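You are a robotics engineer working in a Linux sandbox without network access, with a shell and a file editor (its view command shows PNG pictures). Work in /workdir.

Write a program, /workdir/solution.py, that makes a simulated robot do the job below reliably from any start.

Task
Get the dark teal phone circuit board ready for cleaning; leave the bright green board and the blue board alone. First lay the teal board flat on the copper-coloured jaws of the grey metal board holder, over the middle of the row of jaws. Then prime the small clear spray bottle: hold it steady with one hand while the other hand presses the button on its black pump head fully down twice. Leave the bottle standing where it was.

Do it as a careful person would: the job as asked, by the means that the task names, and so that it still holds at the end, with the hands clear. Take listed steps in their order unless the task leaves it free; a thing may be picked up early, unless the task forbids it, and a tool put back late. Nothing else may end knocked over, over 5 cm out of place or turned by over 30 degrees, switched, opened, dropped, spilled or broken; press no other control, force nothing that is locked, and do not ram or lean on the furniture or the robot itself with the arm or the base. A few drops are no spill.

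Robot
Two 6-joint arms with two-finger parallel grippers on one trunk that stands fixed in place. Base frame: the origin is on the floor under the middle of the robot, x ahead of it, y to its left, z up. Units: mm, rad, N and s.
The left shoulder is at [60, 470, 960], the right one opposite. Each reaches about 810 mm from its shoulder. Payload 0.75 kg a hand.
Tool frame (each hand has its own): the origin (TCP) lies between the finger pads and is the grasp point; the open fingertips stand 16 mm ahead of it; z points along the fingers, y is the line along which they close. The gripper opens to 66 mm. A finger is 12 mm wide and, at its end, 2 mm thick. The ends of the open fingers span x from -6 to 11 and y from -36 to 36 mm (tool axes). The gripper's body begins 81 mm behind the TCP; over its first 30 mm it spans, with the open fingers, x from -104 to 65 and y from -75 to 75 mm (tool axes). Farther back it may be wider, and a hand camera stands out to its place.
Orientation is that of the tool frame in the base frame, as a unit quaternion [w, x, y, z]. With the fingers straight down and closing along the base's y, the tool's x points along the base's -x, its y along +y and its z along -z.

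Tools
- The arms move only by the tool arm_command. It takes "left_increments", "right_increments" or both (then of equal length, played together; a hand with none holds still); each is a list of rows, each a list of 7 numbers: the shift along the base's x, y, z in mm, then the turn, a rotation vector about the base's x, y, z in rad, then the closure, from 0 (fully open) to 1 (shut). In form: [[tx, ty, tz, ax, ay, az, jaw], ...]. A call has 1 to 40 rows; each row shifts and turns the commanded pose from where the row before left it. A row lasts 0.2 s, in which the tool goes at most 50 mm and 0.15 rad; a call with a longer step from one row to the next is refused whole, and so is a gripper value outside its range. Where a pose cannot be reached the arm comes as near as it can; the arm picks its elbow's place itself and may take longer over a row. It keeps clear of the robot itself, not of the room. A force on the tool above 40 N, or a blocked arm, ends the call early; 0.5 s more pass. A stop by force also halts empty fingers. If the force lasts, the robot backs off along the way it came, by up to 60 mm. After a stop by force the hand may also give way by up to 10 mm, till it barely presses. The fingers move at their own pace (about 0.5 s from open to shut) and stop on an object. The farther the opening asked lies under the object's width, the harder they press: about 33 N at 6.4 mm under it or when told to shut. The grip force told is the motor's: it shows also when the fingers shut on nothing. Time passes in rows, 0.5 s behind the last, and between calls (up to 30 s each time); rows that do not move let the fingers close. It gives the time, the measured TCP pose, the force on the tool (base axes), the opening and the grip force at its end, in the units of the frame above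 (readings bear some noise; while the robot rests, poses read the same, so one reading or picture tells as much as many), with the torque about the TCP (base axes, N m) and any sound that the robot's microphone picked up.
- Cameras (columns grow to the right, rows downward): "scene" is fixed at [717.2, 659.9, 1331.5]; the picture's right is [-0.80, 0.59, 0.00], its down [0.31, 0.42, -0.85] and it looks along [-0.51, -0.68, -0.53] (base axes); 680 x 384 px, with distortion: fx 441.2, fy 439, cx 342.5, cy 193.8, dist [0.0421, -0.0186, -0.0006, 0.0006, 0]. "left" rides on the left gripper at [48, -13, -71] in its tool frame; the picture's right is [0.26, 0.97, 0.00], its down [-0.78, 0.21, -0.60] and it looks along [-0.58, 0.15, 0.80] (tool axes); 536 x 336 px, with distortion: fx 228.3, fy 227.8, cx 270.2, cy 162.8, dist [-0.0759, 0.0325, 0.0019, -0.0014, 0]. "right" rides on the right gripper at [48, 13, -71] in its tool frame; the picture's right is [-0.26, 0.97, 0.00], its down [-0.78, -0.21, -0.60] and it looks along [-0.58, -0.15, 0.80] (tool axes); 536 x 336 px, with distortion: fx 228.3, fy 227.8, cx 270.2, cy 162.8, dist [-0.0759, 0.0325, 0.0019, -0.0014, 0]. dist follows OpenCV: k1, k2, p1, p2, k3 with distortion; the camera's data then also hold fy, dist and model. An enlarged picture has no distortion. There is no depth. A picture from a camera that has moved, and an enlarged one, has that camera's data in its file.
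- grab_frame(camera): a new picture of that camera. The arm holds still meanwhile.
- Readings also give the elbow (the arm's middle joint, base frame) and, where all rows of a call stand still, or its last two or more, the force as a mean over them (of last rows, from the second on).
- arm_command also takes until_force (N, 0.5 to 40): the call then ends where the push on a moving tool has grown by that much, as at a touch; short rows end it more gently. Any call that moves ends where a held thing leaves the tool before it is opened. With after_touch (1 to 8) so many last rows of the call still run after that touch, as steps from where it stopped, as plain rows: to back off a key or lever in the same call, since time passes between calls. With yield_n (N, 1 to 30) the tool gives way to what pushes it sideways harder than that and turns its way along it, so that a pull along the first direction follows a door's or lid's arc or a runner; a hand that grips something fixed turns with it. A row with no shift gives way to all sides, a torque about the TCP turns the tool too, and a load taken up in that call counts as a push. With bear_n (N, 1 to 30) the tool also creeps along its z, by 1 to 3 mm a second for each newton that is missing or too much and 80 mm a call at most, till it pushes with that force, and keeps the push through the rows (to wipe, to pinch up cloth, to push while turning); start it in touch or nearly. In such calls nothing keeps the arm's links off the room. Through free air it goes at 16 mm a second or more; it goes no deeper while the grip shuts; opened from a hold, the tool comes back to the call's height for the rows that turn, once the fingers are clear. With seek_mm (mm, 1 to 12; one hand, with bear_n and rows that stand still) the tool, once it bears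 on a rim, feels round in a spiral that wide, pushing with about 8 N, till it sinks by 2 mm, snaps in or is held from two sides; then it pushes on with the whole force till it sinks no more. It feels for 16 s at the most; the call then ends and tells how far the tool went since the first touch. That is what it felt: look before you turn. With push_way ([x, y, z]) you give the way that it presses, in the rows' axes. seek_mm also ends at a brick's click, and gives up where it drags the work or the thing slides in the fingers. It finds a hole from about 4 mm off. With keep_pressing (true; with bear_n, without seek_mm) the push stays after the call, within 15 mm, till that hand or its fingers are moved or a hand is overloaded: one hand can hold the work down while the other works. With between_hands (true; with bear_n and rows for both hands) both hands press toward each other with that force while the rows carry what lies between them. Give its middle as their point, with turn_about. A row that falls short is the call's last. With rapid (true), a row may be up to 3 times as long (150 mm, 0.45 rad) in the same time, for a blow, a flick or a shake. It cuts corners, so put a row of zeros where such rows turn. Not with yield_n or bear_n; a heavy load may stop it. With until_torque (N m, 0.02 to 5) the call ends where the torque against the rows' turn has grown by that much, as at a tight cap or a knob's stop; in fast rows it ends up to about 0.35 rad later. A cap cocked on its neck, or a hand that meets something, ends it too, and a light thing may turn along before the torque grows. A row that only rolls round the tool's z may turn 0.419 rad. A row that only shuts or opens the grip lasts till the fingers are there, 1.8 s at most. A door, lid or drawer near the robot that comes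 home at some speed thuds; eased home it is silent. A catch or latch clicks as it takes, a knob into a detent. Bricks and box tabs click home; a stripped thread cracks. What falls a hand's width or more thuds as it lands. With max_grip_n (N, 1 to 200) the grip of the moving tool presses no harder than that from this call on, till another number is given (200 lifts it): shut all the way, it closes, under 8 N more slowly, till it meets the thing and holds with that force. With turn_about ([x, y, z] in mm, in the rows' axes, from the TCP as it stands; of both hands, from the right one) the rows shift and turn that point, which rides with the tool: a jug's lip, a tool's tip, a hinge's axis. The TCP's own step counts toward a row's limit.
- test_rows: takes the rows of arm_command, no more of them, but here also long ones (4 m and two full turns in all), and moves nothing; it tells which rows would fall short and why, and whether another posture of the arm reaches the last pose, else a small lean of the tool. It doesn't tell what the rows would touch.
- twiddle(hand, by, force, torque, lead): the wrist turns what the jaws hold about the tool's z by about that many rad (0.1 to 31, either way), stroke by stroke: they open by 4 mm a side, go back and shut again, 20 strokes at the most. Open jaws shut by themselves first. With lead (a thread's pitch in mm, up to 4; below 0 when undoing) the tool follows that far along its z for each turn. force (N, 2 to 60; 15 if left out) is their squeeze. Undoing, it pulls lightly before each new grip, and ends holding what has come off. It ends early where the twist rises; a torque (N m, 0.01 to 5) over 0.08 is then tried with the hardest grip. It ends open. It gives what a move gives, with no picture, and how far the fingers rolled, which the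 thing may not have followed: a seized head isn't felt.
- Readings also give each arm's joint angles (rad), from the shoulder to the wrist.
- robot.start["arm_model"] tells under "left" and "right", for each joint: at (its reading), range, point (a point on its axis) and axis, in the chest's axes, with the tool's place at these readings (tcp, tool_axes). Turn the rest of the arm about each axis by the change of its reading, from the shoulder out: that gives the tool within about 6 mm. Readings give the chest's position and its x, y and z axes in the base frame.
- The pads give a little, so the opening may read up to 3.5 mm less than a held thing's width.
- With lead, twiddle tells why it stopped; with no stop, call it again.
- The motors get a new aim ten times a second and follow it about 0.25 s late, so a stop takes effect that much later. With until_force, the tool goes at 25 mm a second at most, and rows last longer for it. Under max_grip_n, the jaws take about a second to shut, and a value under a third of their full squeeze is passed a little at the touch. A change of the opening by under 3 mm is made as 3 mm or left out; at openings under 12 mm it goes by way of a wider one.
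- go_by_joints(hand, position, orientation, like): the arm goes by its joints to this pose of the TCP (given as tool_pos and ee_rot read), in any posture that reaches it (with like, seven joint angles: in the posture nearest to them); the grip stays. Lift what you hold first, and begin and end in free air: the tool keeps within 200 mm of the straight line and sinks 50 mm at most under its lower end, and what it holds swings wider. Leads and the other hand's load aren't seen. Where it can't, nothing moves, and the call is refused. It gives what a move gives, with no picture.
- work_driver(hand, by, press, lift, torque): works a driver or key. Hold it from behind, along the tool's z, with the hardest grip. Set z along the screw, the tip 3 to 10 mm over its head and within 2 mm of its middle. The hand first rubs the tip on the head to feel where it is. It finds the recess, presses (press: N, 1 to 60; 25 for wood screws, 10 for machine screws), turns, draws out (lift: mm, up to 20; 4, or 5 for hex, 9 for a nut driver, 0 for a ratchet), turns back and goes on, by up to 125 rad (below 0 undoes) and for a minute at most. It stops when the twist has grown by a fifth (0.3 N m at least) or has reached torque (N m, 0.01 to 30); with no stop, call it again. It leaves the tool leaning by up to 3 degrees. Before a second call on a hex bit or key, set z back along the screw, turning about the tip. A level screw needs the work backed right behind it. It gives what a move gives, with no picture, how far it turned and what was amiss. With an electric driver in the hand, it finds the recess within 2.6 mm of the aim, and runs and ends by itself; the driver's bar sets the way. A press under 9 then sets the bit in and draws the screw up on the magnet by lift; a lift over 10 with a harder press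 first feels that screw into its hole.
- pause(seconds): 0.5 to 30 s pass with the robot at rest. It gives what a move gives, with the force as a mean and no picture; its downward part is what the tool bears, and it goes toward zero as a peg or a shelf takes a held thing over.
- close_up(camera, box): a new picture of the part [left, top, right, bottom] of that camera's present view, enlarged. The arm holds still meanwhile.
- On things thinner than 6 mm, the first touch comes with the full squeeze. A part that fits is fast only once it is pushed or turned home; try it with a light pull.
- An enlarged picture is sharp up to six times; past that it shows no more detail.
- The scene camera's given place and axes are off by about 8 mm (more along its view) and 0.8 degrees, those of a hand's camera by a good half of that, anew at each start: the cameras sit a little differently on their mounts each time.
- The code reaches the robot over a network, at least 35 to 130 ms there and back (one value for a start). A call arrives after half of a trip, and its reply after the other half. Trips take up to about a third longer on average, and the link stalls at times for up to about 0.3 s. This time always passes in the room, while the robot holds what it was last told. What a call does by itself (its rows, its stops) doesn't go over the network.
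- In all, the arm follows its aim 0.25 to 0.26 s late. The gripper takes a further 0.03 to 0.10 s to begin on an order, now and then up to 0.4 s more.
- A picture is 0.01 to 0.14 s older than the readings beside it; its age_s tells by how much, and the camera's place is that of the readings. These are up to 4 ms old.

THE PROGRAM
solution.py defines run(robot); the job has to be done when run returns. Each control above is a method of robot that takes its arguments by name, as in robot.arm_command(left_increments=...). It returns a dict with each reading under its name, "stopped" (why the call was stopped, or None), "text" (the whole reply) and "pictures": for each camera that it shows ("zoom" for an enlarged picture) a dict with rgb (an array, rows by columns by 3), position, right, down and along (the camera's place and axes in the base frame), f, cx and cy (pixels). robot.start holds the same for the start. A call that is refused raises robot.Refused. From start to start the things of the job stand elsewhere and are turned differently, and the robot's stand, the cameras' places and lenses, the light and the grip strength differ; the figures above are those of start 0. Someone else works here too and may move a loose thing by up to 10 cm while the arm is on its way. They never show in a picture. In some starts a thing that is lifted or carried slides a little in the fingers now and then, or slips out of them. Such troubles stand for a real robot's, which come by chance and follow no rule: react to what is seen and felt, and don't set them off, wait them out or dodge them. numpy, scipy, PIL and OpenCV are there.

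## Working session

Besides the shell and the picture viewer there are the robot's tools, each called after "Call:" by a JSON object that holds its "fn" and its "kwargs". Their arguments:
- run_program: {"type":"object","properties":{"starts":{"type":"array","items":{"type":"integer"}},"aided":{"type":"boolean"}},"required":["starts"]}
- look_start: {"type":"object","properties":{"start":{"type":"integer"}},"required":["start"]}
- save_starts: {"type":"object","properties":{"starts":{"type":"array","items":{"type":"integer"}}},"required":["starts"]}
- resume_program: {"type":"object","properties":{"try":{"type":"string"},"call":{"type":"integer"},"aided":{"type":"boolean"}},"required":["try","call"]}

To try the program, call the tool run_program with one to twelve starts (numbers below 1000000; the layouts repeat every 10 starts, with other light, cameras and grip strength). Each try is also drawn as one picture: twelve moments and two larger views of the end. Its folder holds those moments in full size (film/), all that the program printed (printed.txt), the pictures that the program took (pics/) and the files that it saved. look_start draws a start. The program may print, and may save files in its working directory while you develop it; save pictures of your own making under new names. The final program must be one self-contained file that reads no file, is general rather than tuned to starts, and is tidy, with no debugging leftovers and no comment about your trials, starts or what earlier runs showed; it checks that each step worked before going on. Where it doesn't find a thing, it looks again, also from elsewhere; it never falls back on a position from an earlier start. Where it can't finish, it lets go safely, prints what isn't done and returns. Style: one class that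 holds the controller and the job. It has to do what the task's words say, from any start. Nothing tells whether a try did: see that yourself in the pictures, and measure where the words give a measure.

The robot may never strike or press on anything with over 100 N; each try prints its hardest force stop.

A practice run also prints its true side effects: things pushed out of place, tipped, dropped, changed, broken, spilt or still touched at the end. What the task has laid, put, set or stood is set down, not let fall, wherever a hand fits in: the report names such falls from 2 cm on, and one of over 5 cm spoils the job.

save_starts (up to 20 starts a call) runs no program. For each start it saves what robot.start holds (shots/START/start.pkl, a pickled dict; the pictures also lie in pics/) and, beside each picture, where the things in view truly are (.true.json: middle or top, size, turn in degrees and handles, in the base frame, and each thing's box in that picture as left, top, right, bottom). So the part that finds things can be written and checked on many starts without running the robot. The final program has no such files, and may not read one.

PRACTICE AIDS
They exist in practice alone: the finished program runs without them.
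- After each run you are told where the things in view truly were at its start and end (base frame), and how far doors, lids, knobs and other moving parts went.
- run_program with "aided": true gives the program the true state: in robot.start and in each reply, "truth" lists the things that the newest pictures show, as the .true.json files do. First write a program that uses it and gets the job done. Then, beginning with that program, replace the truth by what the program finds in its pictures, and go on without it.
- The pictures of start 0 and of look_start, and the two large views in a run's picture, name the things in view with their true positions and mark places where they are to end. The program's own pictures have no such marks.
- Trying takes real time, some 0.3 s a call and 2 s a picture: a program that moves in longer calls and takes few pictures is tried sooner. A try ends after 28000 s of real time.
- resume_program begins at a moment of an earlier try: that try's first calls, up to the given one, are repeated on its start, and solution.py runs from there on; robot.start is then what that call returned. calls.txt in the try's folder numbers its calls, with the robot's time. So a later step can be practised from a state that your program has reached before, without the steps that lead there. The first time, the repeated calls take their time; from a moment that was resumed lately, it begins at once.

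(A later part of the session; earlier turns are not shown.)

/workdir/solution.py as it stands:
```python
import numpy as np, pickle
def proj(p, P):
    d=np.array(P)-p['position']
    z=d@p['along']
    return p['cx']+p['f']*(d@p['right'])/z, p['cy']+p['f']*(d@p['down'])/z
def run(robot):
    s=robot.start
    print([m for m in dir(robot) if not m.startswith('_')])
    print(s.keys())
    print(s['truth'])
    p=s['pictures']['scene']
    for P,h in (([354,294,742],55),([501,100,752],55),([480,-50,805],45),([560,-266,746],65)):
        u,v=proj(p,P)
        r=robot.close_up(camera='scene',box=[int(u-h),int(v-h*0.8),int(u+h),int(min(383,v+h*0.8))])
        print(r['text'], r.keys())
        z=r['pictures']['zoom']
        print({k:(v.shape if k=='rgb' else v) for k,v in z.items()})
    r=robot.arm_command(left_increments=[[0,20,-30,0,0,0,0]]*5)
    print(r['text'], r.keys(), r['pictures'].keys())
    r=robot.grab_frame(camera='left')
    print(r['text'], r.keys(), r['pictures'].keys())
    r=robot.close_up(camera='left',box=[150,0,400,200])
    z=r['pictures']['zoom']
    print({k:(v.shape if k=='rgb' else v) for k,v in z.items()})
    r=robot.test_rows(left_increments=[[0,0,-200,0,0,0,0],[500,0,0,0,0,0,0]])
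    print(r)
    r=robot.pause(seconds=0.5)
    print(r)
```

```bash
cd /workdir; ls -R runs/002_start0; cut -c1-1500 runs/002_start0/printed.txt | grep -v "^\[{'name'" | head -90; cat runs/002_start0/calls.txt
```

```text
runs/002_start0:
calls.txt
film
film.png
pics
printed.txt
solution.py

runs/002_start0/film:
00_0s.png
01_0s.png
02_0s.png
03_0s.png
04_0s.png
05_0s.png
06_3s.png
07_3s.png
08_3s.png
09_3s.png
10_3s.png
11_3s.png

runs/002_start0/pics:
000_left.json
000_left.png
000_right.json
000_right.png
000_scene.json
000_scene.png
001_zoom.json
001_zoom.png
002_zoom.json
002_zoom.png
003_zoom.json
003_zoom.png
004_zoom.json
004_zoom.png
006_left.json
006_left.png
007_zoom.json
007_zoom.png
['Refused', 'start']
dict_keys(['stopped', 'text', 't', 'left_tool_pos', 'left_ee_rot', 'left_contact_force', 'left_ft_torque', 'left_grip_width', 'left_grip_force', 'left_joint angles', 'left_elbow', 'right_tool_pos', 'right_ee_rot', 'right_contact_force', 'right_ft_torque', 'right_grip_width', 'right_grip_force', 'right_joint angles', 'right_elbow', 'chest position', 'chest axes', 'truth', 'pictures', 'arm_model'])
4.39 times; it has an f, cx and cy of its own dict_keys(['stopped', 'text', '4.39 times; it has an f, cx and cy of its own', 'truth', 'pictures'])
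{'position': array([ 717.2,  659.9, 1331.5]), 'right': array([-0.8039,  0.5947,  0.    ]), 'down': array([ 0.3125,  0.4224, -0.8509]), 'along': array([-0.506 , -0.684 , -0.5254]), 'f': 1936.8, 'cx': 149.9, 'cy': -414.2, 'age_s': 0.035, 'rgb': (385, 680, 3)}
4.37 times; it has an f, cx and cy of its own dict_keys(['stopped', 'text', '4.37 times; it has an f, cx and cy of its own', 'truth', 'pictures'])
{'position': array([ 717.2,  659.9, 1331.5]), 'right': array([-0.8039,  0.5947,  0.    ]), 'down': array([ 0.3125,  0.4224, -0.8509]), 'along': array([-0.506 , -0.684 , -0.5254]), 'f': 1927.8, 'cx': 725.1, 'cy': -263.4, 'age_s': 0.025, 'rgb': (385, 680, 3)}
5.33 times; it has an f, cx and cy of its own dict_keys(['stopped', 'text', '5.33 times; it has an f, cx and cy of its own', 'truth', 'pictures'])
{'position': array([ 717.2,  659.9, 1331.5]), 'right': array([-0.8039,  0.5947,  0.    ]), 'down': array([ 0.3125,  0.4224, -0.8509]), 'along': array([-0.506 , -0.684 , -0.5254]), 'f': 2352.4, 'cx': 958.8, 'cy': -1.4, 'age_s': 0.038, 'rgb': (385, 680, 3)}
3.70 times; it has an f, cx and cy of its own dict_keys(['stopped', 'text', '3.70 times; it has an f, cx and cy of its own', 'truth', 'pictures'])
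{'position': array([ 717.2,  659.9, 1331.5]), 'right': array([-0.8039,  0.5947,  0.    ]), 'down': array([ 0.3125,  0.4224, -0.8509]), 'along': array([-0.506 , -0.684 , -0.5254]), 'f': 1630.6, 'cx': 1012.6, 'cy': 102.7, 'age_s': 0.028, 'rgb': (385, 680, 3)}
t: 1.9
left_tool_pos: [299.3, 286.5, 928.9]
left_ee_rot: [-0.01, 0.0, 1.0, 0.009]
left_contact_force: [10.8, -10.4, 0.6]
left_ft_torque: [0.12, 0.36, 0.08]
left_grip_width: 65.9
left_grip_force: 0.0
left_joint angles: [0.654, -0.068, 0.0, 2.105, -0.002, 1.131, 0.654]
left_elbow: [90.8, 446.0, 1262.9]
right_tool_pos: [277.3, -85.5, 1052.3]
right_ee_rot: [-0.004, 0.0, 1.0, -0.006]
right_contact_force: [-5.0, -9.1, -5.9]
right_ft_torque: [0.39, -0.11, 0.04]
right_grip_width: 65.9
right_grip_force: 0.0
right_joint angles: [1.056, 0.298, 0.0, 1.196, 0.002, 1.662, 1.056]
right_elbow: [132.0, -344.1, 1228.8]
left joints allow a turn about the tool's z of: [3.665, -2.269]
chest position: [-0.0, 0.0, 959.8]
chest axes: [[1.0, 0.0, 0.0], [0.0, 1.0, 0.0], [0.0, 0.0, 1.0]] dict_keys(['stopped', 'text', 't', 'left_tool_pos', 'left_ee_rot', 'left_contact_force', 'left_ft_torque', 'left_grip_width', 'left_grip_force', 'left_joint angles', 'left_elbow', 'right_tool_pos', 'right_ee_rot', 'right_contact_force', 'right_ft_torque', 'right_grip_width', 'right_grip_force', 'right_joint angles', 'right_elbow', "left joints allow a turn about the tool's z of", 'chest position', 'chest axes', 'truth', 'pictures']) dict_keys([])
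taken dict_keys(['stopped', 'text', 'taken', 'truth', 'pictures']) dict_keys(['left'])
{'position': array([ 252. ,  274.2, 1001.4]), 'right': array([-0.2575,  0.9661,  0.0202]), 'down': array([0.7867, 0.1975, 0.5849]), 'along': array([ 0.561 ,  0.1665, -0.8109]), 'f': 361.2, 'cx': 259.0, 'cy': 271.4, 'age_s': 0.036, 'rgb': (332, 536, 3)}
{'stopped': None, 'text': 'left hand would fall short: row 2 (row 2: joint 2 at its end (1 is at the shoulder); short by 174.0 mm and 0.0 rad; no clear posture reaches the last pose from here)', 'left hand would fall short': 'row 2 (row 2: joint 2 at its end (1 is at the shoulder); short by 174.0 mm and 0.0 rad; no clear posture reaches the last pose from here)', 'truth': [{'name': 'phone mainboard', 'centre': [354.0, 294.0, 742.0], 'size': [118.0, 50.0, 3.0], 'yaw': 97.0, 'tilt': 0, 'foot_top_z': [740.0, 743.0]}, {'name': 'board holder jaws', 'top': [521.0, 100.0, 760.0], 'size': [48.0, 60.0], 'yaw': -90.0}, {'name': 'small spray bottle', 'centre': [480.0, -50.0, 792.0], 'size': [38.0, 38.0, 104.0], 'yaw': -90.0, 'tilt': 0, 'foot_top_z': [740.0, 844.0]}, {'name': 'spray button', 'centre': [480.0, -50.0, 865.0], 'handles': [[480.0, -50.0, 872.0]], 'moves': 'slides', 'axis': [0.0, 0.0, -1.0], 'now': -0.0, 'shut_open': [0.0, 4.0]}, {'name': 'chip clamp slider', 'centre': [473.0, 146.0, 757.0], 'handles': [[473.0, 145.0, 758.0]], 'moves': 'slides', 'axis': [0.0, -1.0, 0.0], 'now': 0.0, 'shut_open': [0.0, 20.0]}, {'name': 'spray pump head', 'centre': [480.0, -50.0, 800.0], 'size': [25.0, 25.0, 106.0], 'yaw': -90.0, 'tilt': 0, 'foot_top_z': [747.0, 853.0]}, {'name': 'chip clamp lever', 'centre': [469.0, 83.0, 757.0], 'handles': [[473.0, 80.0, 758.0]], 'moves': 'turns', 'axis': [0.0, 0.0, 1.0], 'pivot': [465.0, 86.0, 756.0], 'now': 0.0, 'shut_open':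 [0.0, 80.0]}, {'name': 'holder s
{'stopped': None, 'text': 't: 3.2\nleft_tool_pos: [299.0, 287.3, 928.1]\nleft_ee_rot: [-0.01, 0.0, 1.0, 0.008]\nleft_contact_force: [11.3, -10.0, 1.0]\nleft_mean force: [11.48, -10.13, 0.66]\nleft_ft_torque: [0.22, 0.44, 0.08]\nleft_grip_width: 65.9\nleft_grip_force: 0.1\nleft_joint angles: [0.653, -0.07, 0.0, 2.11, -0.002, 1.127, 0.653]\nleft_elbow: [90.0, 447.2, 1262.9]\nright_tool_pos: [277.4, -85.5, 1052.3]\nright_ee_rot: [-0.004, 0.0, 1.0, -0.006]\nright_contact_force: [-5.2, -10.6, -6.0]\nright_mean force: [-5.34, -9.79, -6.95]\nright_ft_torque: [0.4, -0.12, 0.02]\nright_grip_width: 65.9\nright_grip_force: 0.1\nright_joint angles: [1.056, 0.298, 0.0, 1.196, 0.002, 1.662, 1.056]\nright_elbow: [132.0, -344.1, 1228.8]\nchest position: [-0.0, 0.0, 959.8]\nchest axes: [[1.0, 0.0, 0.0], [0.0, 1.0, 0.0], [0.0, 0.0, 1.0]]', 't': 3.2, 'left_tool_pos': [299.0, 287.3, 928.1], 'left_ee_rot': [-0.01, 0.0, 1.0, 0.008], 'left_contact_force': [11.3, -10.0, 1.0], 'left_mean force': [11.48, -10.13, 0.66], 'left_ft_torque': [0.22, 0.44, 0.08], 'left_grip_width': 65.9, 'left_grip_force': 0.1, 'left_joint angles': [0.653, -0.07, 0.0, 2.11, -0.002, 1.127, 0.653], 'left_elbow': [90.0, 447.2, 1262.9], 'right_tool_pos': [277.4, -85.5, 1052.3], 'right_ee_rot': [-0.004, 0.0, 1.0, -0.006], 'right_contact_force': [-5.2, -10.6, -6.0], 'right_mean force': [-5.34, -9.79, -6.95], 'right_ft_torque': [0.4, -0.12, 0.02], 'right_grip_width': 65.9, 'right_grip_force': 0.1, 'right_joint angles': [1.056, 0.29
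1 0.1 s close_up
2 0.2 s close_up
3 0.2 s close_up
4 0.3 s close_up
5 1.9 s arm_command
6 2.0 s grab_frame
7 2.1 s close_up
8 2.1 s test_rows
9 3.2 s pause
```

```bash
cd /workdir; cat > mont.py <<'EOF'
import sys
from PIL import Image
def mont(files,out,cols=2,scale=1.0):
    ims=[Image.open(f).convert('RGB') for f in files]
    ims=[i.resize((int(i.width*scale),int(i.height*scale)),Image.LANCZOS) for i in ims]
    w=max(i.width for i in ims);h=max(i.height for i in ims)
    rows=(len(ims)+cols-1)//cols
    W=Image.new('RGB',(w*cols,h*rows))
    for k,i in enumerate(ims): W.paste(i,((k%cols)*w,(k//cols)*h))
    W.save(out)
if __name__=='__main__':
    mont(sys.argv[4:],sys.argv[1],int(sys.argv[2]),float(sys.argv[3]))
EOF
python3 mont.py pics/a.png 2 1 runs/002_start0/pics/00[1-7]*.png
```

```text
(no output)
```

View /workdir/pics/a.png

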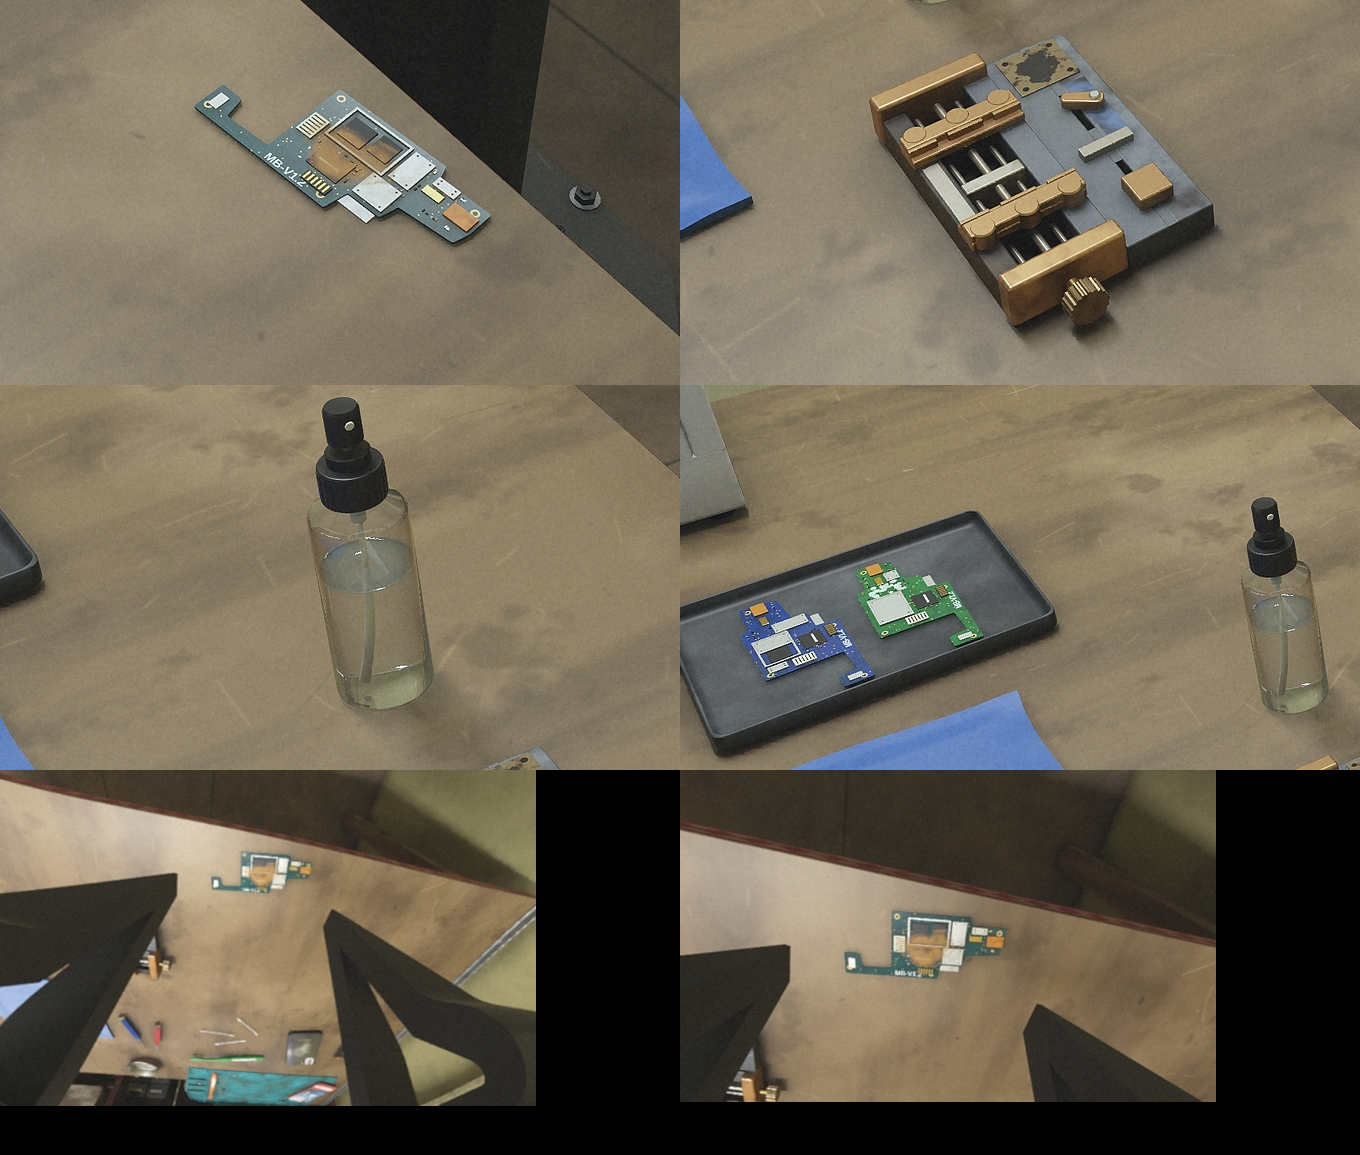

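```bash
cd /workdir; cat > devlib.txt <<'EOF'
import numpy as np, pickle
from scipy.spatial.transform import Rotation as Rot
np.set_printoptions(precision=2,suppress=True,linewidth=160)
def quat(q): return Rot.from_quat([q[1],q[2],q[3],q[0]]).as_matrix()
def down(yaw): return Rot.from_euler('z',yaw,degrees=True).as_matrix()@np.diag([-1.,1,-1])
def rv(v): return Rot.from_rotvec(v).as_matrix()
class D:
    def __init__(s,robot):
        s.r=robot; s.s=dict(robot.start); s.log=[]; s.jaw={'left':0.,'right':0.}
        s.T={}
        for t in robot.start.get('truth',[]): s.T.setdefault(t['name'],t)
        s.cmd={h:s.pose(h) for h in ('left','right')}
    def pose(s,h): return np.array(s.s[h+'_tool_pos'],float),quat(s.s[h+'_ee_rot'])
    def up(s,r):
        s.s.update({k:v for k,v in r.items() if k!='pictures'}); return r
    def go(s,h,p,R=None,jaw=None,step=30,hold=2,**kw):
        p0,R0=s.cmd[h]
        if R is None: R=R0
        if jaw is not None: s.jaw[h]=jaw
        d=np.array(p,float)-p0; w=Rot.from_matrix(R@R0.T).as_rotvec()
        n=max(1,int(np.ceil(max(np.linalg.norm(d)/step,np.linalg.norm(w)/0.13))))
        rows=[[*map(float,d/n),*map(float,w/n),s.jaw[h]]]*n+[[0,0,0,0,0,0,s.jaw[h]]]*hold
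        while rows:
            r=s.up(s.r.arm_command(**{h+'_increments':rows[:40]},**kw)); rows=rows[40:]
        s.cmd[h]=(np.array(p,float),R)
        pm,Rm=s.pose(h)
        print(h,'t',r['t'],'cmd',np.array(p),'err',pm-p,'rot',np.degrees(Rot.from_matrix(Rm@R.T).as_rotvec()),'F',r[h+'_contact_force'],'w',r[h+'_grip_width'],r[h+'_grip_force'],r['stopped'], [l for l in r['text'].split('\n') if not l.startswith(('t:','left_','right_','chest','left joints','right joints'))])
        return r
    def pic(s,cam,box=None,tag=''):
        r=s.r.grab_frame(camera=cam) if box is None else s.r.close_up(camera=cam,box=[int(b) for b in box])
        p=r['pictures'][cam if box is None else 'zoom']
        s.log.append(dict(cam=cam,box=box,tag=tag,pic=p,state={k:v for k,v in s.s.items() if k not in('pictures','text')},truth=r.get('truth')))
        return p
    def save(s): pickle.dump(s.log,open('log.pkl','wb'))
def proj(p,P):
    d=np.array(P)-p['position']; z=d@p['along']
    return p['cx']+p['f']*(d@p['right'])/z, p['cy']+p['f']*(d@p['down'])/z
EOF
cat devlib.txt > solution.py; cat >> solution.py <<'EOF'
def run(robot):
    d=D(robot)
    b=np.array(d.T['phone mainboard']['centre']); yaw=d.T['phone mainboard']['yaw']
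    j=np.array(d.T['board holder jaws']['top'])
    d.go('right',[250,-300,1050])
    # finger calibration views
    for jaw in (0,0.25,0.5,0.75,1.0):
        d.go('left',[b[0]+30,b[1],900],down(0),jaw=jaw,hold=4)
        d.pic('left',tag='fing')
        d.pic('left',[130,60,400,230],tag='fingz')
    for z,dx in ((850,0),(810,0),(785,0),(770,0)):
        R=down(yaw-180) if yaw>0 else down(yaw+180)
        d.go('left',[b[0],b[1],z],down(yaw-180),jaw=0,hold=4)
        d.pic('left',tag='board')
        d.pic('left',[110,0,430,200],tag='boardz')
    d.go('left',[b[0],b[1],850])
    for yw in (-90,0,90):
        for z in (850,800):
            d.go('left',[j[0],j[1],z],down(yw),hold=4)
            d.pic('left',tag='holder')
            d.pic('left',[110,0,430,200],tag='holderz')
    d.save()
EOF
```

```text
(no output)
```

Call:
{"fn": "run_program", "kwargs": {"starts": [0], "aided": true}}

```text
start 0: the program ran to its end; ended at 42 s after 47 calls; force stops 0; side effects: none; picture: runs/003_start0/film.png
truly, at the start (base frame, mm): phone mainboard middle [354.0, 294.0, 742.0], turned 97.0 degrees; board holder jaws top [521.0, 100.0, 760.0], turned -90.0 degrees; small spray bottle middle [480.0, -50.0, 792.0], turned -90.0 degrees; spray button middle [480.0, -50.0, 865.0], slid to -0.0 (shut 0.0, open 4.0); spray pump head middle [480.0, -50.0, 800.0], turned -90.0 degrees; chip clamp slider middle [473.0, 146.0, 757.0], slid to 0.0 (shut 0.0, open 20.0); chip clamp lever middle [469.0, 83.0, 757.0], turned to 0.0 degrees (shut 0.0, open 80.0); left holder jaw middle [521.0, 129.0, 757.0], slid to 0.0 (shut -4.0, open 16.0); circuit board holder middle [501.0, 100.0, 752.0], turned -90.0 degrees; holder screw knob middle [521.0, 143.0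, 751.0], turned to 0.0 degrees (shut -480.0, open 1920.0); right holder jaw middle [521.0, 71.0, 757.0], slid to -0.0 (shut -4.0, open 16.0)
truly, at the end (base frame, mm): phone mainboard middle [355.0, 219.0, 742.0], turned 98.0 degrees; board holder jaws top [521.0, 100.0, 760.0], turned -90.0 degrees; small spray bottle middle [480.0, -50.0, 792.0], turned -90.0 degrees; right holder jaw middle [521.0, 71.0, 757.0], slid to -0.0 (shut -4.0, open 16.0); left holder jaw middle [521.0, 129.0, 757.0], slid to 0.0 (shut -4.0, open 16.0); circuit board holder middle [501.0, 100.0, 752.0], turned -90.0 degrees; chip clamp lever middle [469.0, 83.0, 757.0], turned to 0.0 degrees (shut 0.0, open 80.0); holder screw knob middle [521.0, 143.0, 751.0], turned to 0.0 degrees (shut -480.0, open 1920.0); chip clamp slider middle [473.0, 146.0, 757.0], slid to 0.0 (shut 0.0, open 20.0); flat precision screwdriver middle [756.0, 94.0, 746.0], turned 14.0 degrees; cross precision screwdriver middle [771.0, 140.0, 746.0], turned -6.0 degrees; microfibre cloth middle [703.0, -52.0, 743.0], its own corners [[605.0, 41.0, 743.0], [609.0, -145.0, 743.0], [795.0, -142.0, 743.0], [791.0, 44.0, 743.0]], 100% lying open; cotton swab middle [726.0, 268.0, 742.0], turned -96.0 degrees; cotton swab middle [761.0, 300.0, 742.0], turned -66.0 degrees; toothbrush middle [830.0, 300.0, 748.0], turned -82.0 degrees; phone mainboard middle [635.0, -266.0, 746.0], turned -89.0 degrees
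truly, parts that move: spray button slides from 0 (shut) to 4 (open) mm: -0 at the start, -0 to -0 on the way, -0 at the end; chip clamp slider slides from 0 (shut) to 20 (open) mm: 0 at the start, 0 to 0 on the way, 0 at the end; chip clamp lever turns from 0 (shut) to 80 (open) degrees: 0 at the start, 0 to 0 on the way, 0 at the end; left holder jaw slides from -4 (shut) to 16 (open) mm: 0 at the start, 0 to 0 on the way, 0 at the end; holder screw knob turns from -480 (shut) to 1920 (open) degrees: 0 at the start, 0 to 0 on the way, 0 at the end; right holder jaw slides from -4 (shut) to 16 (open) mm: -0 at the start, -0 to -0 on the way, -0 at the end
right t 2.6 cmd [ 250 -300 1050] err [0.  3.  1.7] rot [ 0.23  0.34 -0.  ] F [9.3, 10.5, 4.7] w 65.9 0.1 None []
left t 5.6 cmd [384. 294. 900.] err [-1.7 -3.8  6.7] rot [-0.34 -0.34  0.  ] F [2.3, -2.5, 7.0] w 65.9 0.1 None []
left t 7.5 cmd [384. 294. 900.] err [-1.9 -2.9  5.3] rot [-0.34 -0.46  0.  ] F [3.7, -1.9, 6.1] w 50.0 0.0 None []
left t 9.4 cmd [384. 294. 900.] err [-1.6 -3.1  5.3] rot [-0.34 -0.57  0.  ] F [3.6, -2.2, 6.5] w 33.0 0.1 None []
left t 11.4 cmd [384. 294. 900.] err [-2.3 -2.9  4.7] rot [-0.8  -0.34  0.  ] F [3.9, -2.4, 4.9] w 17.0 0.1 None []
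left t 13.3 cmd [384. 294. 900.] err [-2.2 -2.8  4.7] rot [-0.8  -0.34  0.  ] F [2.6, -2.1, 5.2] w 0.0 25.7 None []
left t 17.3 cmd [354. 294. 850.] err [-0.4  1.   4.9] rot [-0.54  0.94  0.29] F [3.1, -0.9, 6.6] w 65.7 0.0 None []
left t 19.2 cmd [354. 294. 810.] err [-0.7  1.7  5.8] rot [-0.46  0.86  0.13] F [3.5, -1.4, 7.1] w 65.7 0.0 None []
left t 21.0 cmd [354. 294. 785.] err [0.1 1.2 7.1] rot [-0.46  0.87  0.06] F [4.8, -2.1, 6.9] w 65.7 0.0 None []
left t 22.7 cmd [354. 294. 770.] err [0.6 1.1 8.3] rot [-0.46  0.86 -0.03] F [3.0, -3.2, 6.7] w 65.7 0.1 None []
left t 24.5 cmd [354. 294. 850.] err [-9.7  4.2 -8. ] rot [ 0.55  2.88 -0.11] F [-1.8, 0.7, -11.4] w 65.7 0.0 None []
left t 27.6 cmd [521. 100. 850.] err [-3.4  3.2 -3.7] rot [-0.08  1.7   0.16] F [-28.3, 22.0, -3.3] w 65.7 0.0 None []
left t 29.6 cmd [521. 100. 800.] err [-1.2  1.8  0.1] rot [-0.32  1.46  0.08] F [5.5, -5.0, 5.6] w 65.7 0.1 None []
left t 33.7 cmd [521. 100. 850.] err [ -6.6   6.3 -25. ] rot [ 1.15  2.06 -0.34] F [-7.8, 7.5, -6.7] w 65.7 0.1 None []
left t 35.7 cmd [521. 100. 800.] err [-3.4  3.4 -1.2] rot [-0.34  0.23 -0.34] F [9.0, -6.1, 5.8] w 65.7 0.0 None []
left t 39.8 cmd [521. 100. 850.] err [ -3.    3.7 -12.2] rot [ 1.78  0.65 -0.32] F [-20.9, 17.8, -2.9] w 65.7 0.2 None []
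left t 41.9 cmd [521. 100. 800.] err [-1.5  1.2  1.9] rot [ 1.05 -0.24 -0.4 ] F [7.2, -4.9, 5.7] w 65.7 0.1 None []
```

```bash
cd /workdir; ls runs/003_start0 runs/003_start0/pics | tr '\n' ' '; cd runs/003_start0/pics; F=($(ls *.png | tail -n +4)); cd /workdir; P=runs/003_start0/pics; python3 mont.py pics/a.png 3 0.9 $(for i in 0 1 5 8 9 10 11 12 13 14 15 17; do echo $P/${F[$i]}; done);  python3 mont.py pics/b.png 3 0.9 $(for i in 18 19 21 22 23 25 26 27 29; do echo $P/${F[$i]}; done)
```

```text
runs/003_start0: calls.txt film film.png log.pkl pics printed.txt solution.py  runs/003_start0/pics: 000_left.json 000_left.png 000_right.json 000_right.png 000_scene.json 000_scene.png 004_left.json 004_left.png 005_zoom.json 005_zoom.png 007_left.json 007_left.png 008_zoom.json 008_zoom.png 010_left.json 010_left.png 011_zoom.json 011_zoom.png 014_left.json 014_left.png 015_zoom.json 015_zoom.png 017_left.json 017_left.png 018_zoom.json 018_zoom.png 021_left.json 021_left.png 022_zoom.json 022_zoom.png 024_left.json 024_left.png 025_zoom.json 025_zoom.png 027_left.json 027_left.png 028_zoom.json 028_zoom.png 031_left.json 031_left.png 032_zoom.json 032_zoom.png 035_left.json 035_left.png 036_zoom.json 036_zoom.png 039_left.json 039_left.png 040_zoom.json 040_zoom.png 043_left.json 043_left.png 044_zoom.json 044_zoom.png 046_left.json 046_left.png 047_zoom.json 047_zoom.png 050_left.json 050_left.png 051_zoom.json 051_zoom.png 053_left.json 053_left.png 054_zoom.json 054_zoom.png 
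```

View /workdir/pics/a.png

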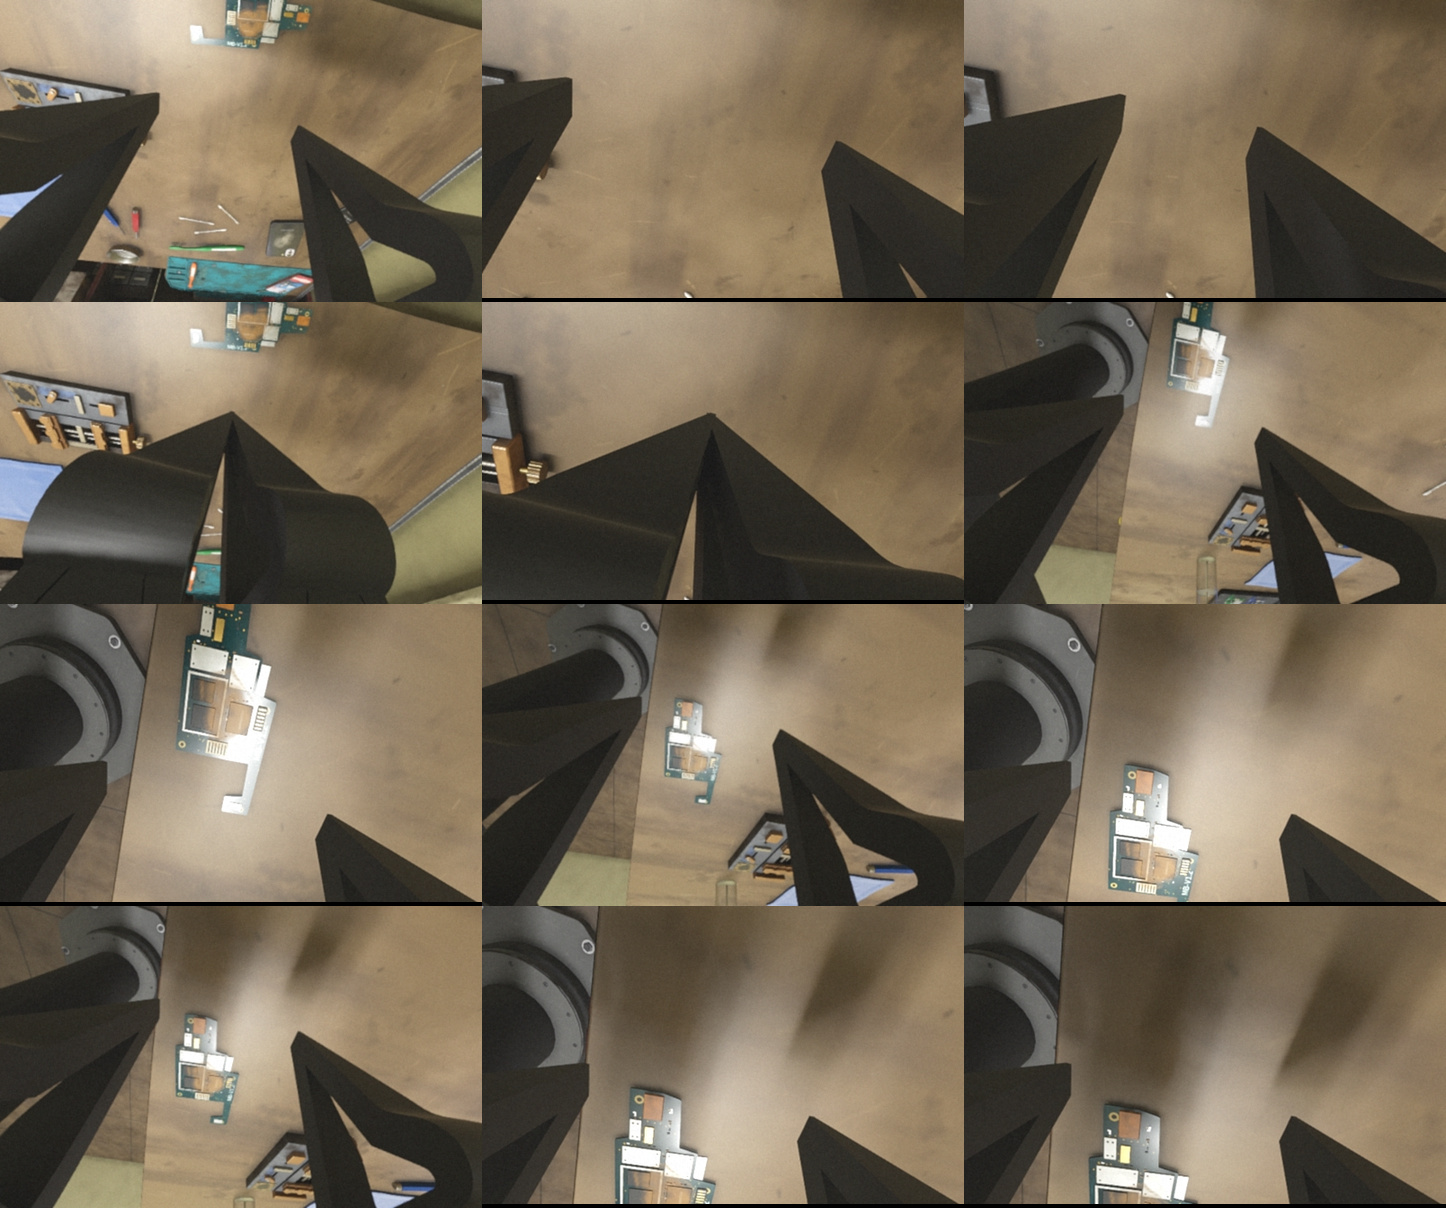

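View /workdir/pics/b.png

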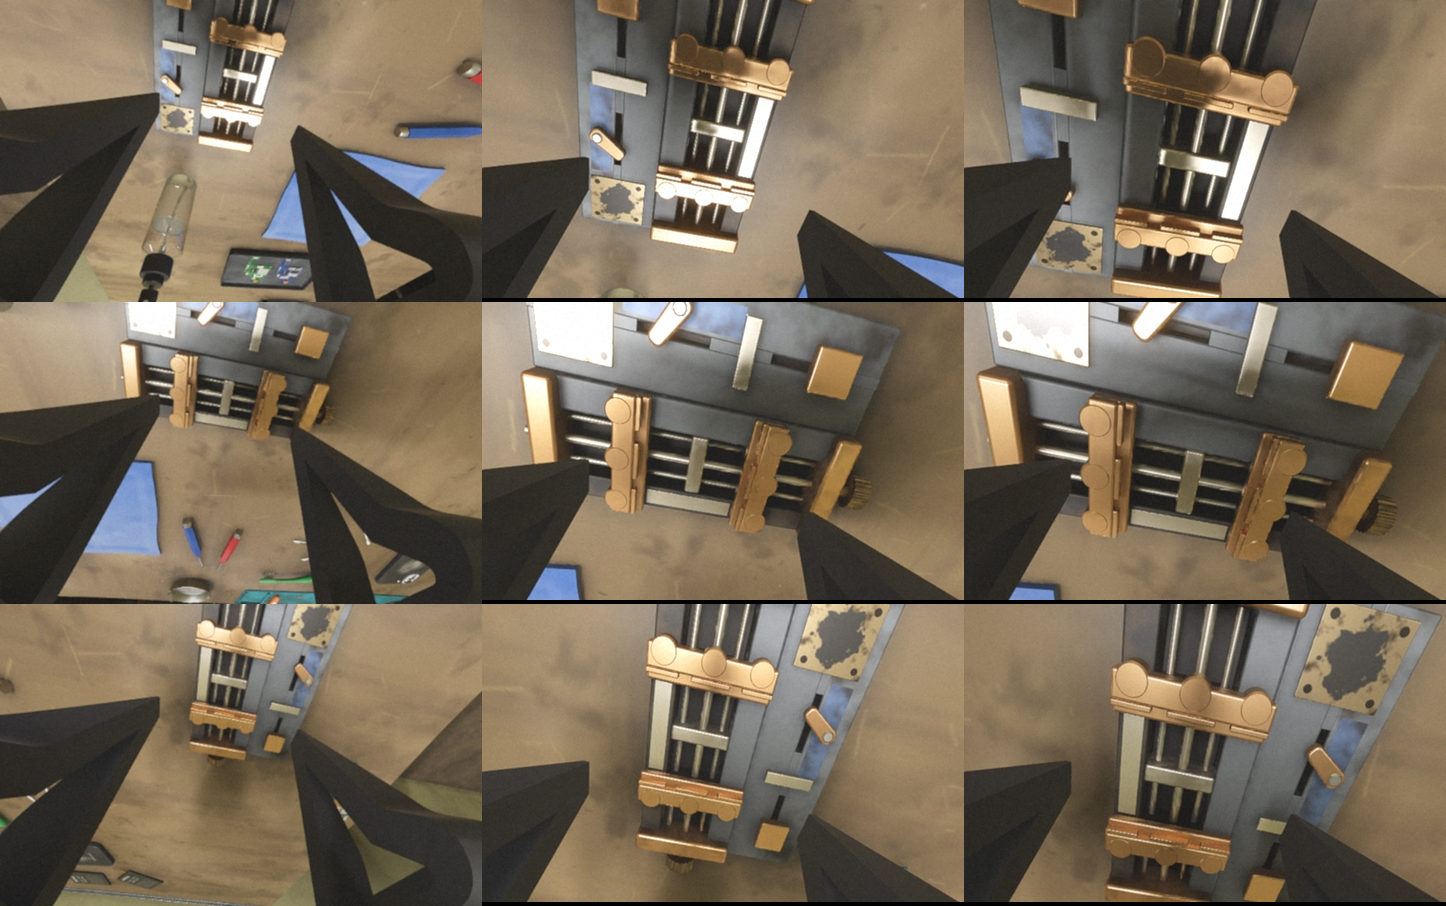

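```bash
cd /workdir; cat >> devlib.txt <<'EOF'
def box_of(p,pts,m=8):
    uv=np.array([proj(p,P) for P in pts]); H,W=p['rgb'].shape[:2]
    lo=np.maximum(uv.min(0)-m,0); hi=np.minimum(uv.max(0)+m,[W-1,H-1])
    return [lo[0],lo[1],hi[0],hi[1]]
def around(c,r,h=0): return [np.array(c)+[r*np.cos(a),r*np.sin(a),z] for a in np.arange(8)*np.pi/4 for z in (-h,h)]
def teal(T):
    L=[t for t in T if t['name']=='phone mainboard' and t['centre'][1]>-150]
    return L[0] if L else None
EOF
cat devlib.txt > solution.py; cat >> solution.py <<'EOF'
def run(robot):
    d=D(robot)
    t=teal(robot.start['truth'])
    j=np.array(d.T['board holder jaws']['top']); hc=np.array(d.T['circuit board holder']['centre'])
    bt=np.array(d.T['small spray bottle']['centre'])
    d.go('right',[250,-330,1050])
    sc=robot.start['pictures']['scene']
    d.pic('scene',box_of(sc,around(t['centre'],65)),'sboard')
    d.pic('scene',box_of(sc,around(hc,85)),'sholder')
    d.pic('scene',box_of(sc,around(bt+[0,0,14],22,68)),'sbottle')
    for yw in (-150,-100,-50,0,50,100):
        for tilt in (0,20):
            b=np.array(t['centre'])
            R=down(yw)@rv([0,np.radians(tilt),0])
            d.go('left',b+[0,0,3]-R[:,2]*70-R[:,0]*12,R,hold=3)
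            p=d.pic('left',tag='board')
            t=teal(d.log[-1]['truth']) or t
            try: d.pic('left',box_of(p,around(t['centre'],62)),'boardz')
            except robot.Refused as e: print(e)
    d.go('left',[b[0],b[1],880],down(0))
    for yw in (90,45,0,-45,-90,-135):
        R=down(yw)@rv([0,np.radians(10),0])
        d.go('left',hc+[10,0,0]-R[:,2]*125-R[:,0]*5,R,hold=3)
        p=d.pic('left',tag='holder')
        d.pic('left',box_of(p,around(hc,80)),'holderz')
    d.save()
EOF
```

```text
(no output)
```

Call:
{"fn": "run_program", "kwargs": {"starts": [1,5], "aided": true}}

```text
start 1: the program ran to its end; ended at 51 s after 59 calls; force stops 0; side effects: none; picture: runs/004_start1/film.png
truly, at the start (base frame, mm): phone mainboard middle [517.0, 237.0, 742.0], turned 118.0 degrees; board holder jaws top [471.0, 50.0, 760.0], turned -90.0 degrees; small spray bottle middle [430.0, -100.0, 792.0], turned -90.0 degrees; spray button middle [430.0, -100.0, 865.0], slid to -0.0 (shut 0.0, open 4.0); spray pump head middle [430.0, -100.0, 800.0], turned -90.0 degrees; chip clamp lever middle [419.0, 33.0, 757.0], turned to 0.0 degrees (shut 0.0, open 80.0); right holder jaw middle [471.0, 21.0, 757.0], slid to -0.0 (shut -4.0, open 16.0); circuit board holder middle [451.0, 50.0, 752.0], turned -90.0 degrees; chip clamp slider middle [423.0, 95.0, 757.0], slid to 0.0 (shut 0.0, open 20.0); left holder jaw middle [471.0, 79.0, 757.0], slid to 0.0 (shut -4.0, open 16.0); holder screw knob middle [471.0, 93.0, 751.0], turned to 0.0 degrees (shut -480.0, open 1920.0)
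truly, at the end (base frame, mm): phone mainboard middle [517.0, 237.0, 742.0], turned 118.0 degrees; board holder jaws top [471.0, 50.0, 760.0], turned -90.0 degrees; small spray bottle middle [430.0, -100.0, 792.0], turned -90.0 degrees; spray button middle [430.0, -100.0, 865.0], slid to -0.0 (shut 0.0, open 4.0); left holder jaw middle [471.0, 79.0, 757.0], slid to 0.0 (shut -4.0, open 16.0); chip clamp slider middle [423.0, 95.0, 757.0], slid to 0.0 (shut 0.0, open 20.0); holder screw knob middle [471.0, 93.0, 751.0], turned to 0.0 degrees (shut -480.0, open 1920.0); circuit board holder middle [451.0, 50.0, 752.0], turned -90.0 degrees; chip clamp lever middle [419.0, 33.0, 757.0], turned to 0.0 degrees (shut 0.0, open 80.0); right holder jaw middle [471.0, 21.0, 757.0], slid to -0.0 (shut -4.0, open 16.0); spray pump head middle [430.0, -100.0, 800.0], turned -90.0 degrees; flat precision screwdriver middle [706.0, 44.0, 746.0], turned 14.0 degrees; cross precision screwdriver middle [721.0, 90.0, 746.0], turned -6.0 degrees; microfibre cloth middle [653.0, -102.0, 743.0], its own corners [[555.0, -9.0, 743.0], [559.0, -195.0, 743.0], [745.0, -192.0, 743.0], [741.0, -7.0, 743.0]], 100% lying open; cotton swab middle [676.0, 218.0, 742.0], turned -96.0 degrees; cotton swab middle [638.0, 279.0, 742.0], turned -138.0 degrees
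truly, parts that move: spray button slides from 0 (shut) to 4 (open) mm: -0 at the start, -0 to -0 on the way, -0 at the end; chip clamp lever turns from 0 (shut) to 80 (open) degrees: 0 at the start, 0 to 0 on the way, 0 at the end; right holder jaw slides from -4 (shut) to 16 (open) mm: -0 at the start, -0 to -0 on the way, -0 at the end; chip clamp slider slides from 0 (shut) to 20 (open) mm: 0 at the start, 0 to 0 on the way, 0 at the end; left holder jaw slides from -4 (shut) to 16 (open) mm: 0 at the start, 0 to 0 on the way, 0 at the end; holder screw knob turns from -480 (shut) to 1920 (open) degrees: 0 at the start, 0 to 0 on the way, 0 at the end
-19.6, 9.6, 1.2] w 65.9 0.0 None []
left t 14.8 cmd [510.88 202.32 806.67] err [-3.48  3.28 -0.07] rot [0.09 1.71 0.25] F [-14.3, 11.8, 2.2] w 65.9 0.1 None []
left t 17.7 cmd [524.71 227.81 815.  ] err [ -7.61   3.19 -19.  ] rot [ 0.28  2.78 -0.57] F [21.4, -12.1, -5.6] w 65.9 0.1 None []
left t 19.6 cmd [539.64 210.02 806.67] err [-2.14  2.38  1.33] rot [-2.11 -0.34  0.08] F [4.2, -3.0, 3.0] w 65.9 0.0 None []
left t 22.4 cmd [529. 237. 815.] err [ -8.4   4.1 -18. ] rot [ 0.34  0.92 -0.8 ] F [21.3, -11.7, -5.3] w 65.9 0.1 None []
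left t 24.3 cmd [552.22 237.   806.67] err [-2.32  1.2   1.23] rot [-0.45 -1.94  0.08] F [-0.5, -0.3, 2.7] w 65.9 0.0 None []
left t 27.2 cmd [524.71 246.19 815.  ] err [ -6.91   6.21 -18.4 ] rot [ 1.86  0.62 -0.31] F [21.4, -9.8, -5.1] w 65.9 0.1 None []
left t 29.1 cmd [539.64 263.98 806.67] err [-6.04  2.72 -1.97] rot [ 1.39 -1.19  0.07] F [-21.5, 5.7, 2.2] w 65.9 0.1 None []
left t 32.0 cmd [514.92 248.82 815.  ] err [ -7.02   5.28 -18.1 ] rot [ 3.1   1.73 -0.18] F [20.1, -8.3, -5.6] w 65.9 0.1 None []
left t 33.9 cmd [510.88 271.68 806.67] err [ -8.08   2.72 -15.87] rot [ 2.77  1.9  -0.15] F [18.0, -6.2, -6.3] w 65.9 0.1 None []
left t 37.8 cmd [517. 237. 880.] err [ -6.4   4.9 -15.2] rot [0.34 0.34 0.23] F [-8.4, 4.6, -6.2] w 65.9 0.1 None []
left t 41.5 cmd [461.    76.63 874.23] err [-4.2   5.97 -2.73] rot [ 2.87  0.13 -0.34] F [-16.7, 16.5, -1.2] w 65.9 0.0 None []
left t 44.3 cmd [479.83  68.83 874.23] err [-4.73  3.17 -3.43] rot [ 1.57 -1.28 -0.01] F [-25.9, 21.6, -2.9] w 65.9 0.0 None []
left t 45.8 cmd [487.63  50.   874.23] err [-8.93 14.5  -4.33] rot [ 0.34 -1.33 22.43] F [-9.9, 8.4, 1.7] w 65.9 0.0 None ['left hand out of reach, approached as far as the arm can: row 4 (row 4: joint 2 at its end (1 is at the shoulder); short by 4.0 mm and 0.052 rad)']
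left t 46.8 cmd [479.83  31.17 874.23] err [-3.33 32.63 -5.13] rot [-0.2  -1.35 64.5 ] F [-0.6, 1.0, 2.8] w 65.9 0.1 None ['left hand out of reach, approached as far as the arm can: row 1 (row 1: joint 2 at its end (1 is at the shoulder); short by 3.0 mm and 0.052 rad)']
left t 48.1 cmd [461.    23.37 874.23] err [ 9.2  41.13 -6.13] rot [-0.92 -1.1  96.55] F [-5.3, 6.0, 2.2] w 65.9 0.0 None ['left hand out of reach, approached as far as the arm can: row 3 (row 3: joint 2 at its end (1 is at the shoulder); short by 3.0 mm and 0.105 rad)']
left t 50.8 cmd [442.17  31.17 874.23] err [  7.73  42.73 -25.43] rot [ 1.08  0.68 96.57] F [27.7, -27.0, -0.4] w 65.9 0.1 None []

start 5: the program ran to its end; ended at 47 s after 59 calls; force stops 0; side effects: none; picture: runs/004_start5/film.png
truly, at the start (base frame, mm): phone mainboard middle [456.0, 244.0, 742.0], turned 25.0 degrees; board holder jaws top [521.0, 50.0, 760.0], turned -90.0 degrees; small spray bottle middle [480.0, -100.0, 792.0], turned -90.0 degrees; spray button middle [480.0, -100.0, 865.0], slid to -0.0 (shut 0.0, open 4.0); spray pump head middle [480.0, -100.0, 800.0], turned -90.0 degrees; chip clamp lever middle [469.0, 33.0, 757.0], turned to 0.0 degrees (shut 0.0, open 80.0); right holder jaw middle [521.0, 21.0, 757.0], slid to -0.0 (shut -4.0, open 16.0); circuit board holder middle [501.0, 50.0, 752.0], turned -90.0 degrees; chip clamp slider middle [473.0, 95.0, 757.0], slid to 0.0 (shut 0.0, open 20.0); left holder jaw middle [521.0, 79.0, 757.0], slid to 0.0 (shut -4.0, open 16.0); holder screw knob middle [521.0, 93.0, 751.0], turned to 0.0 degrees (shut -480.0, open 1920.0)
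truly, at the end (base frame, mm): phone mainboard middle [469.0, 326.0, 742.0], turned 31.0 degrees; board holder jaws top [521.0, 50.0, 760.0], turned -90.0 degrees; small spray bottle middle [480.0, -100.0, 792.0], turned -90.0 degrees; spray button middle [480.0, -100.0, 865.0], slid to -0.0 (shut 0.0, open 4.0); left holder jaw middle [521.0, 79.0, 757.0], slid to 0.0 (shut -4.0, open 16.0); chip clamp slider middle [473.0, 95.0, 757.0], slid to 0.0 (shut 0.0, open 20.0); holder screw knob middle [521.0, 93.0, 751.0], turned to 0.0 degrees (shut -480.0, open 1920.0); circuit board holder middle [501.0, 50.0, 752.0], turned -90.0 degrees; chip clamp lever middle [469.0, 33.0, 757.0], turned to 0.0 degrees (shut 0.0, open 80.0); right holder jaw middle [521.0, 21.0, 757.0], slid to -0.0 (shut -4.0, open 16.0); spray pump head middle [480.0, -100.0, 800.0], turned -90.0 degrees; flat precision screwdriver middle [756.0, 44.0, 746.0], turned 14.0 degrees; cross precision screwdriver middle [771.0, 90.0, 746.0], turned -6.0 degrees; cotton swab middle [726.0, 218.0, 742.0], turned -96.0 degrees; cotton swab middle [688.0, 279.0, 742.0], turned -138.0 degrees; microfibre cloth middle [703.0, -102.0, 743.0], its own corners [[605.0, -9.0, 743.0], [609.0, -195.0, 743.0], [795.0, -192.0, 743.0], [791.0, -7.0, 743.0]], 100% lying open
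truly, parts that move: spray button slides from 0 (shut) to 4 (open) mm: -0 at the start, -0 to -0 on the way, -0 at the end; chip clamp lever turns from 0 (shut) to 80 (open) degrees: 0 at the start, 0 to 0 on the way, 0 at the end; right holder jaw slides from -4 (shut) to 16 (open) mm: -0 at the start, -0 to -0 on the way, -0 at the end; chip clamp slider slides from 0 (shut) to 20 (open) mm: 0 at the start, 0 to 0 on the way, 0 at the end; left holder jaw slides from -4 (shut) to 16 (open) mm: 0 at the start, 0 to 0 on the way, 0 at the end; holder screw knob turns from -480 (shut) to 1920 (open) degrees: 0 at the start, 0 to 0 on the way, 0 at the end
e []
left t 19.6 cmd [491.64 299.02 806.67] err [-3.74  3.68  0.13] rot [-0.61  0.83  0.48] F [-20.5, 10.1, 2.1] w 66.0 0.1 None []
left t 22.5 cmd [481. 326. 815.] err [ -5.8   1.8 -14.8] rot [ 0.23  1.83 -0.46] F [17.4, -6.9, -5.8] w 66.0 0.2 None []
left t 24.4 cmd [504.22 326.   806.67] err [-3.22  0.9  -0.27] rot [-0.41  0.15  0.31] F [-23.0, 5.6, 3.4] w 66.0 0.1 None []
left t 27.3 cmd [476.71 335.19 815.  ] err [ -4.31   3.31 -14.  ] rot [ 0.55  1.52 -0.1 ] F [18.6, -5.4, -6.0] w 66.0 0.1 None []
left t 29.1 cmd [491.64 352.98 806.67] err [-3.44  0.62  0.33] rot [ 0.19 -0.36 -0.17] F [-18.8, 1.1, 2.3] w 66.0 0.1 None []
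left t 32.0 cmd [466.92 337.82 815.  ] err [ -4.92   3.68 -13.6 ] rot [ 1.65  1.61 -0.18] F [18.6, -3.9, -5.5] w 66.0 0.0 None []
left t 33.8 cmd [462.88 360.68 806.67] err [ -6.08   1.02 -12.17] rot [ 1.16  1.42 -0.18] F [16.3, -3.5, -7.7] w 66.0 0.1 None []
left t 37.7 cmd [469. 326. 880.] err [ -6.5   4.3 -19. ] rot [0.23 2.52 0.34] F [-1.2, 1.6, -10.5] w 66.0 0.0 None []
left t 41.4 cmd [511.    76.63 874.23] err [-0.9   3.67 -4.63] rot [ 1.4   0.16 -0.01] F [-26.8, 21.3, -2.0] w 66.0 0.0 None []
left t 42.9 cmd [529.83  68.83 874.23] err [-12.73   5.67  -5.63] rot [ 1.32 -0.64 22.49] F [-10.3, 6.9, 1.8] w 66.0 0.0 None ['left hand out of reach, approached as far as the arm can: row 4 (row 4: joint 2 at its end (1 is at the shoulder); short by 3.0 mm and 0.052 rad)']
left t 43.8 cmd [537.63  50.   874.23] err [-21.63  24.7   -5.03] rot [ 0.92 -0.98 66.08] F [-11.2, 7.8, 0.7] w 66.0 0.1 None ['left hand out of reach, approached as far as the arm can: row 1 (row 1: joint 2 at its end (1 is at the shoulder); short by 4.0 mm and 0.087 rad)']
left t 44.6 cmd [529.83  31.17 874.23] err [-17.13  45.13 -16.83] rot [  1.55  -1.28 107.74] F [9.2, -7.2, 0.1] w 66.0 0.1 None ['left hand out of reach, approached as far as the arm can: row 1 (row 1: the arm is stretched; short by 3.0 mm and 0.052 rad)']
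left t 45.7 cmd [511.    23.37 874.23] err [ 1.5  51.93 -3.23] rot [ -0.92  -0.98 146.56] F [-0.8, 0.4, 3.6] w 66.0 0.1 None ['left hand out of reach, approached as far as the arm can: row 2 (row 2: joint 2 at its end (1 is at the shoulder); short by 3.0 mm and 0.105 rad)']
left t 47.2 cmd [492.17  31.17 874.23] err [ 7.63 51.53 -9.73] rot [  0.01  -1.04 169.27] F [-9.0, 6.6, 1.5] w 66.0 0.2 None ['left hand out of reach, approached as far as the arm can: row 4 (row 4: joint 2 at its end (1 is at the shoulder); short by 1.0 mm and 0.052 rad)']
```

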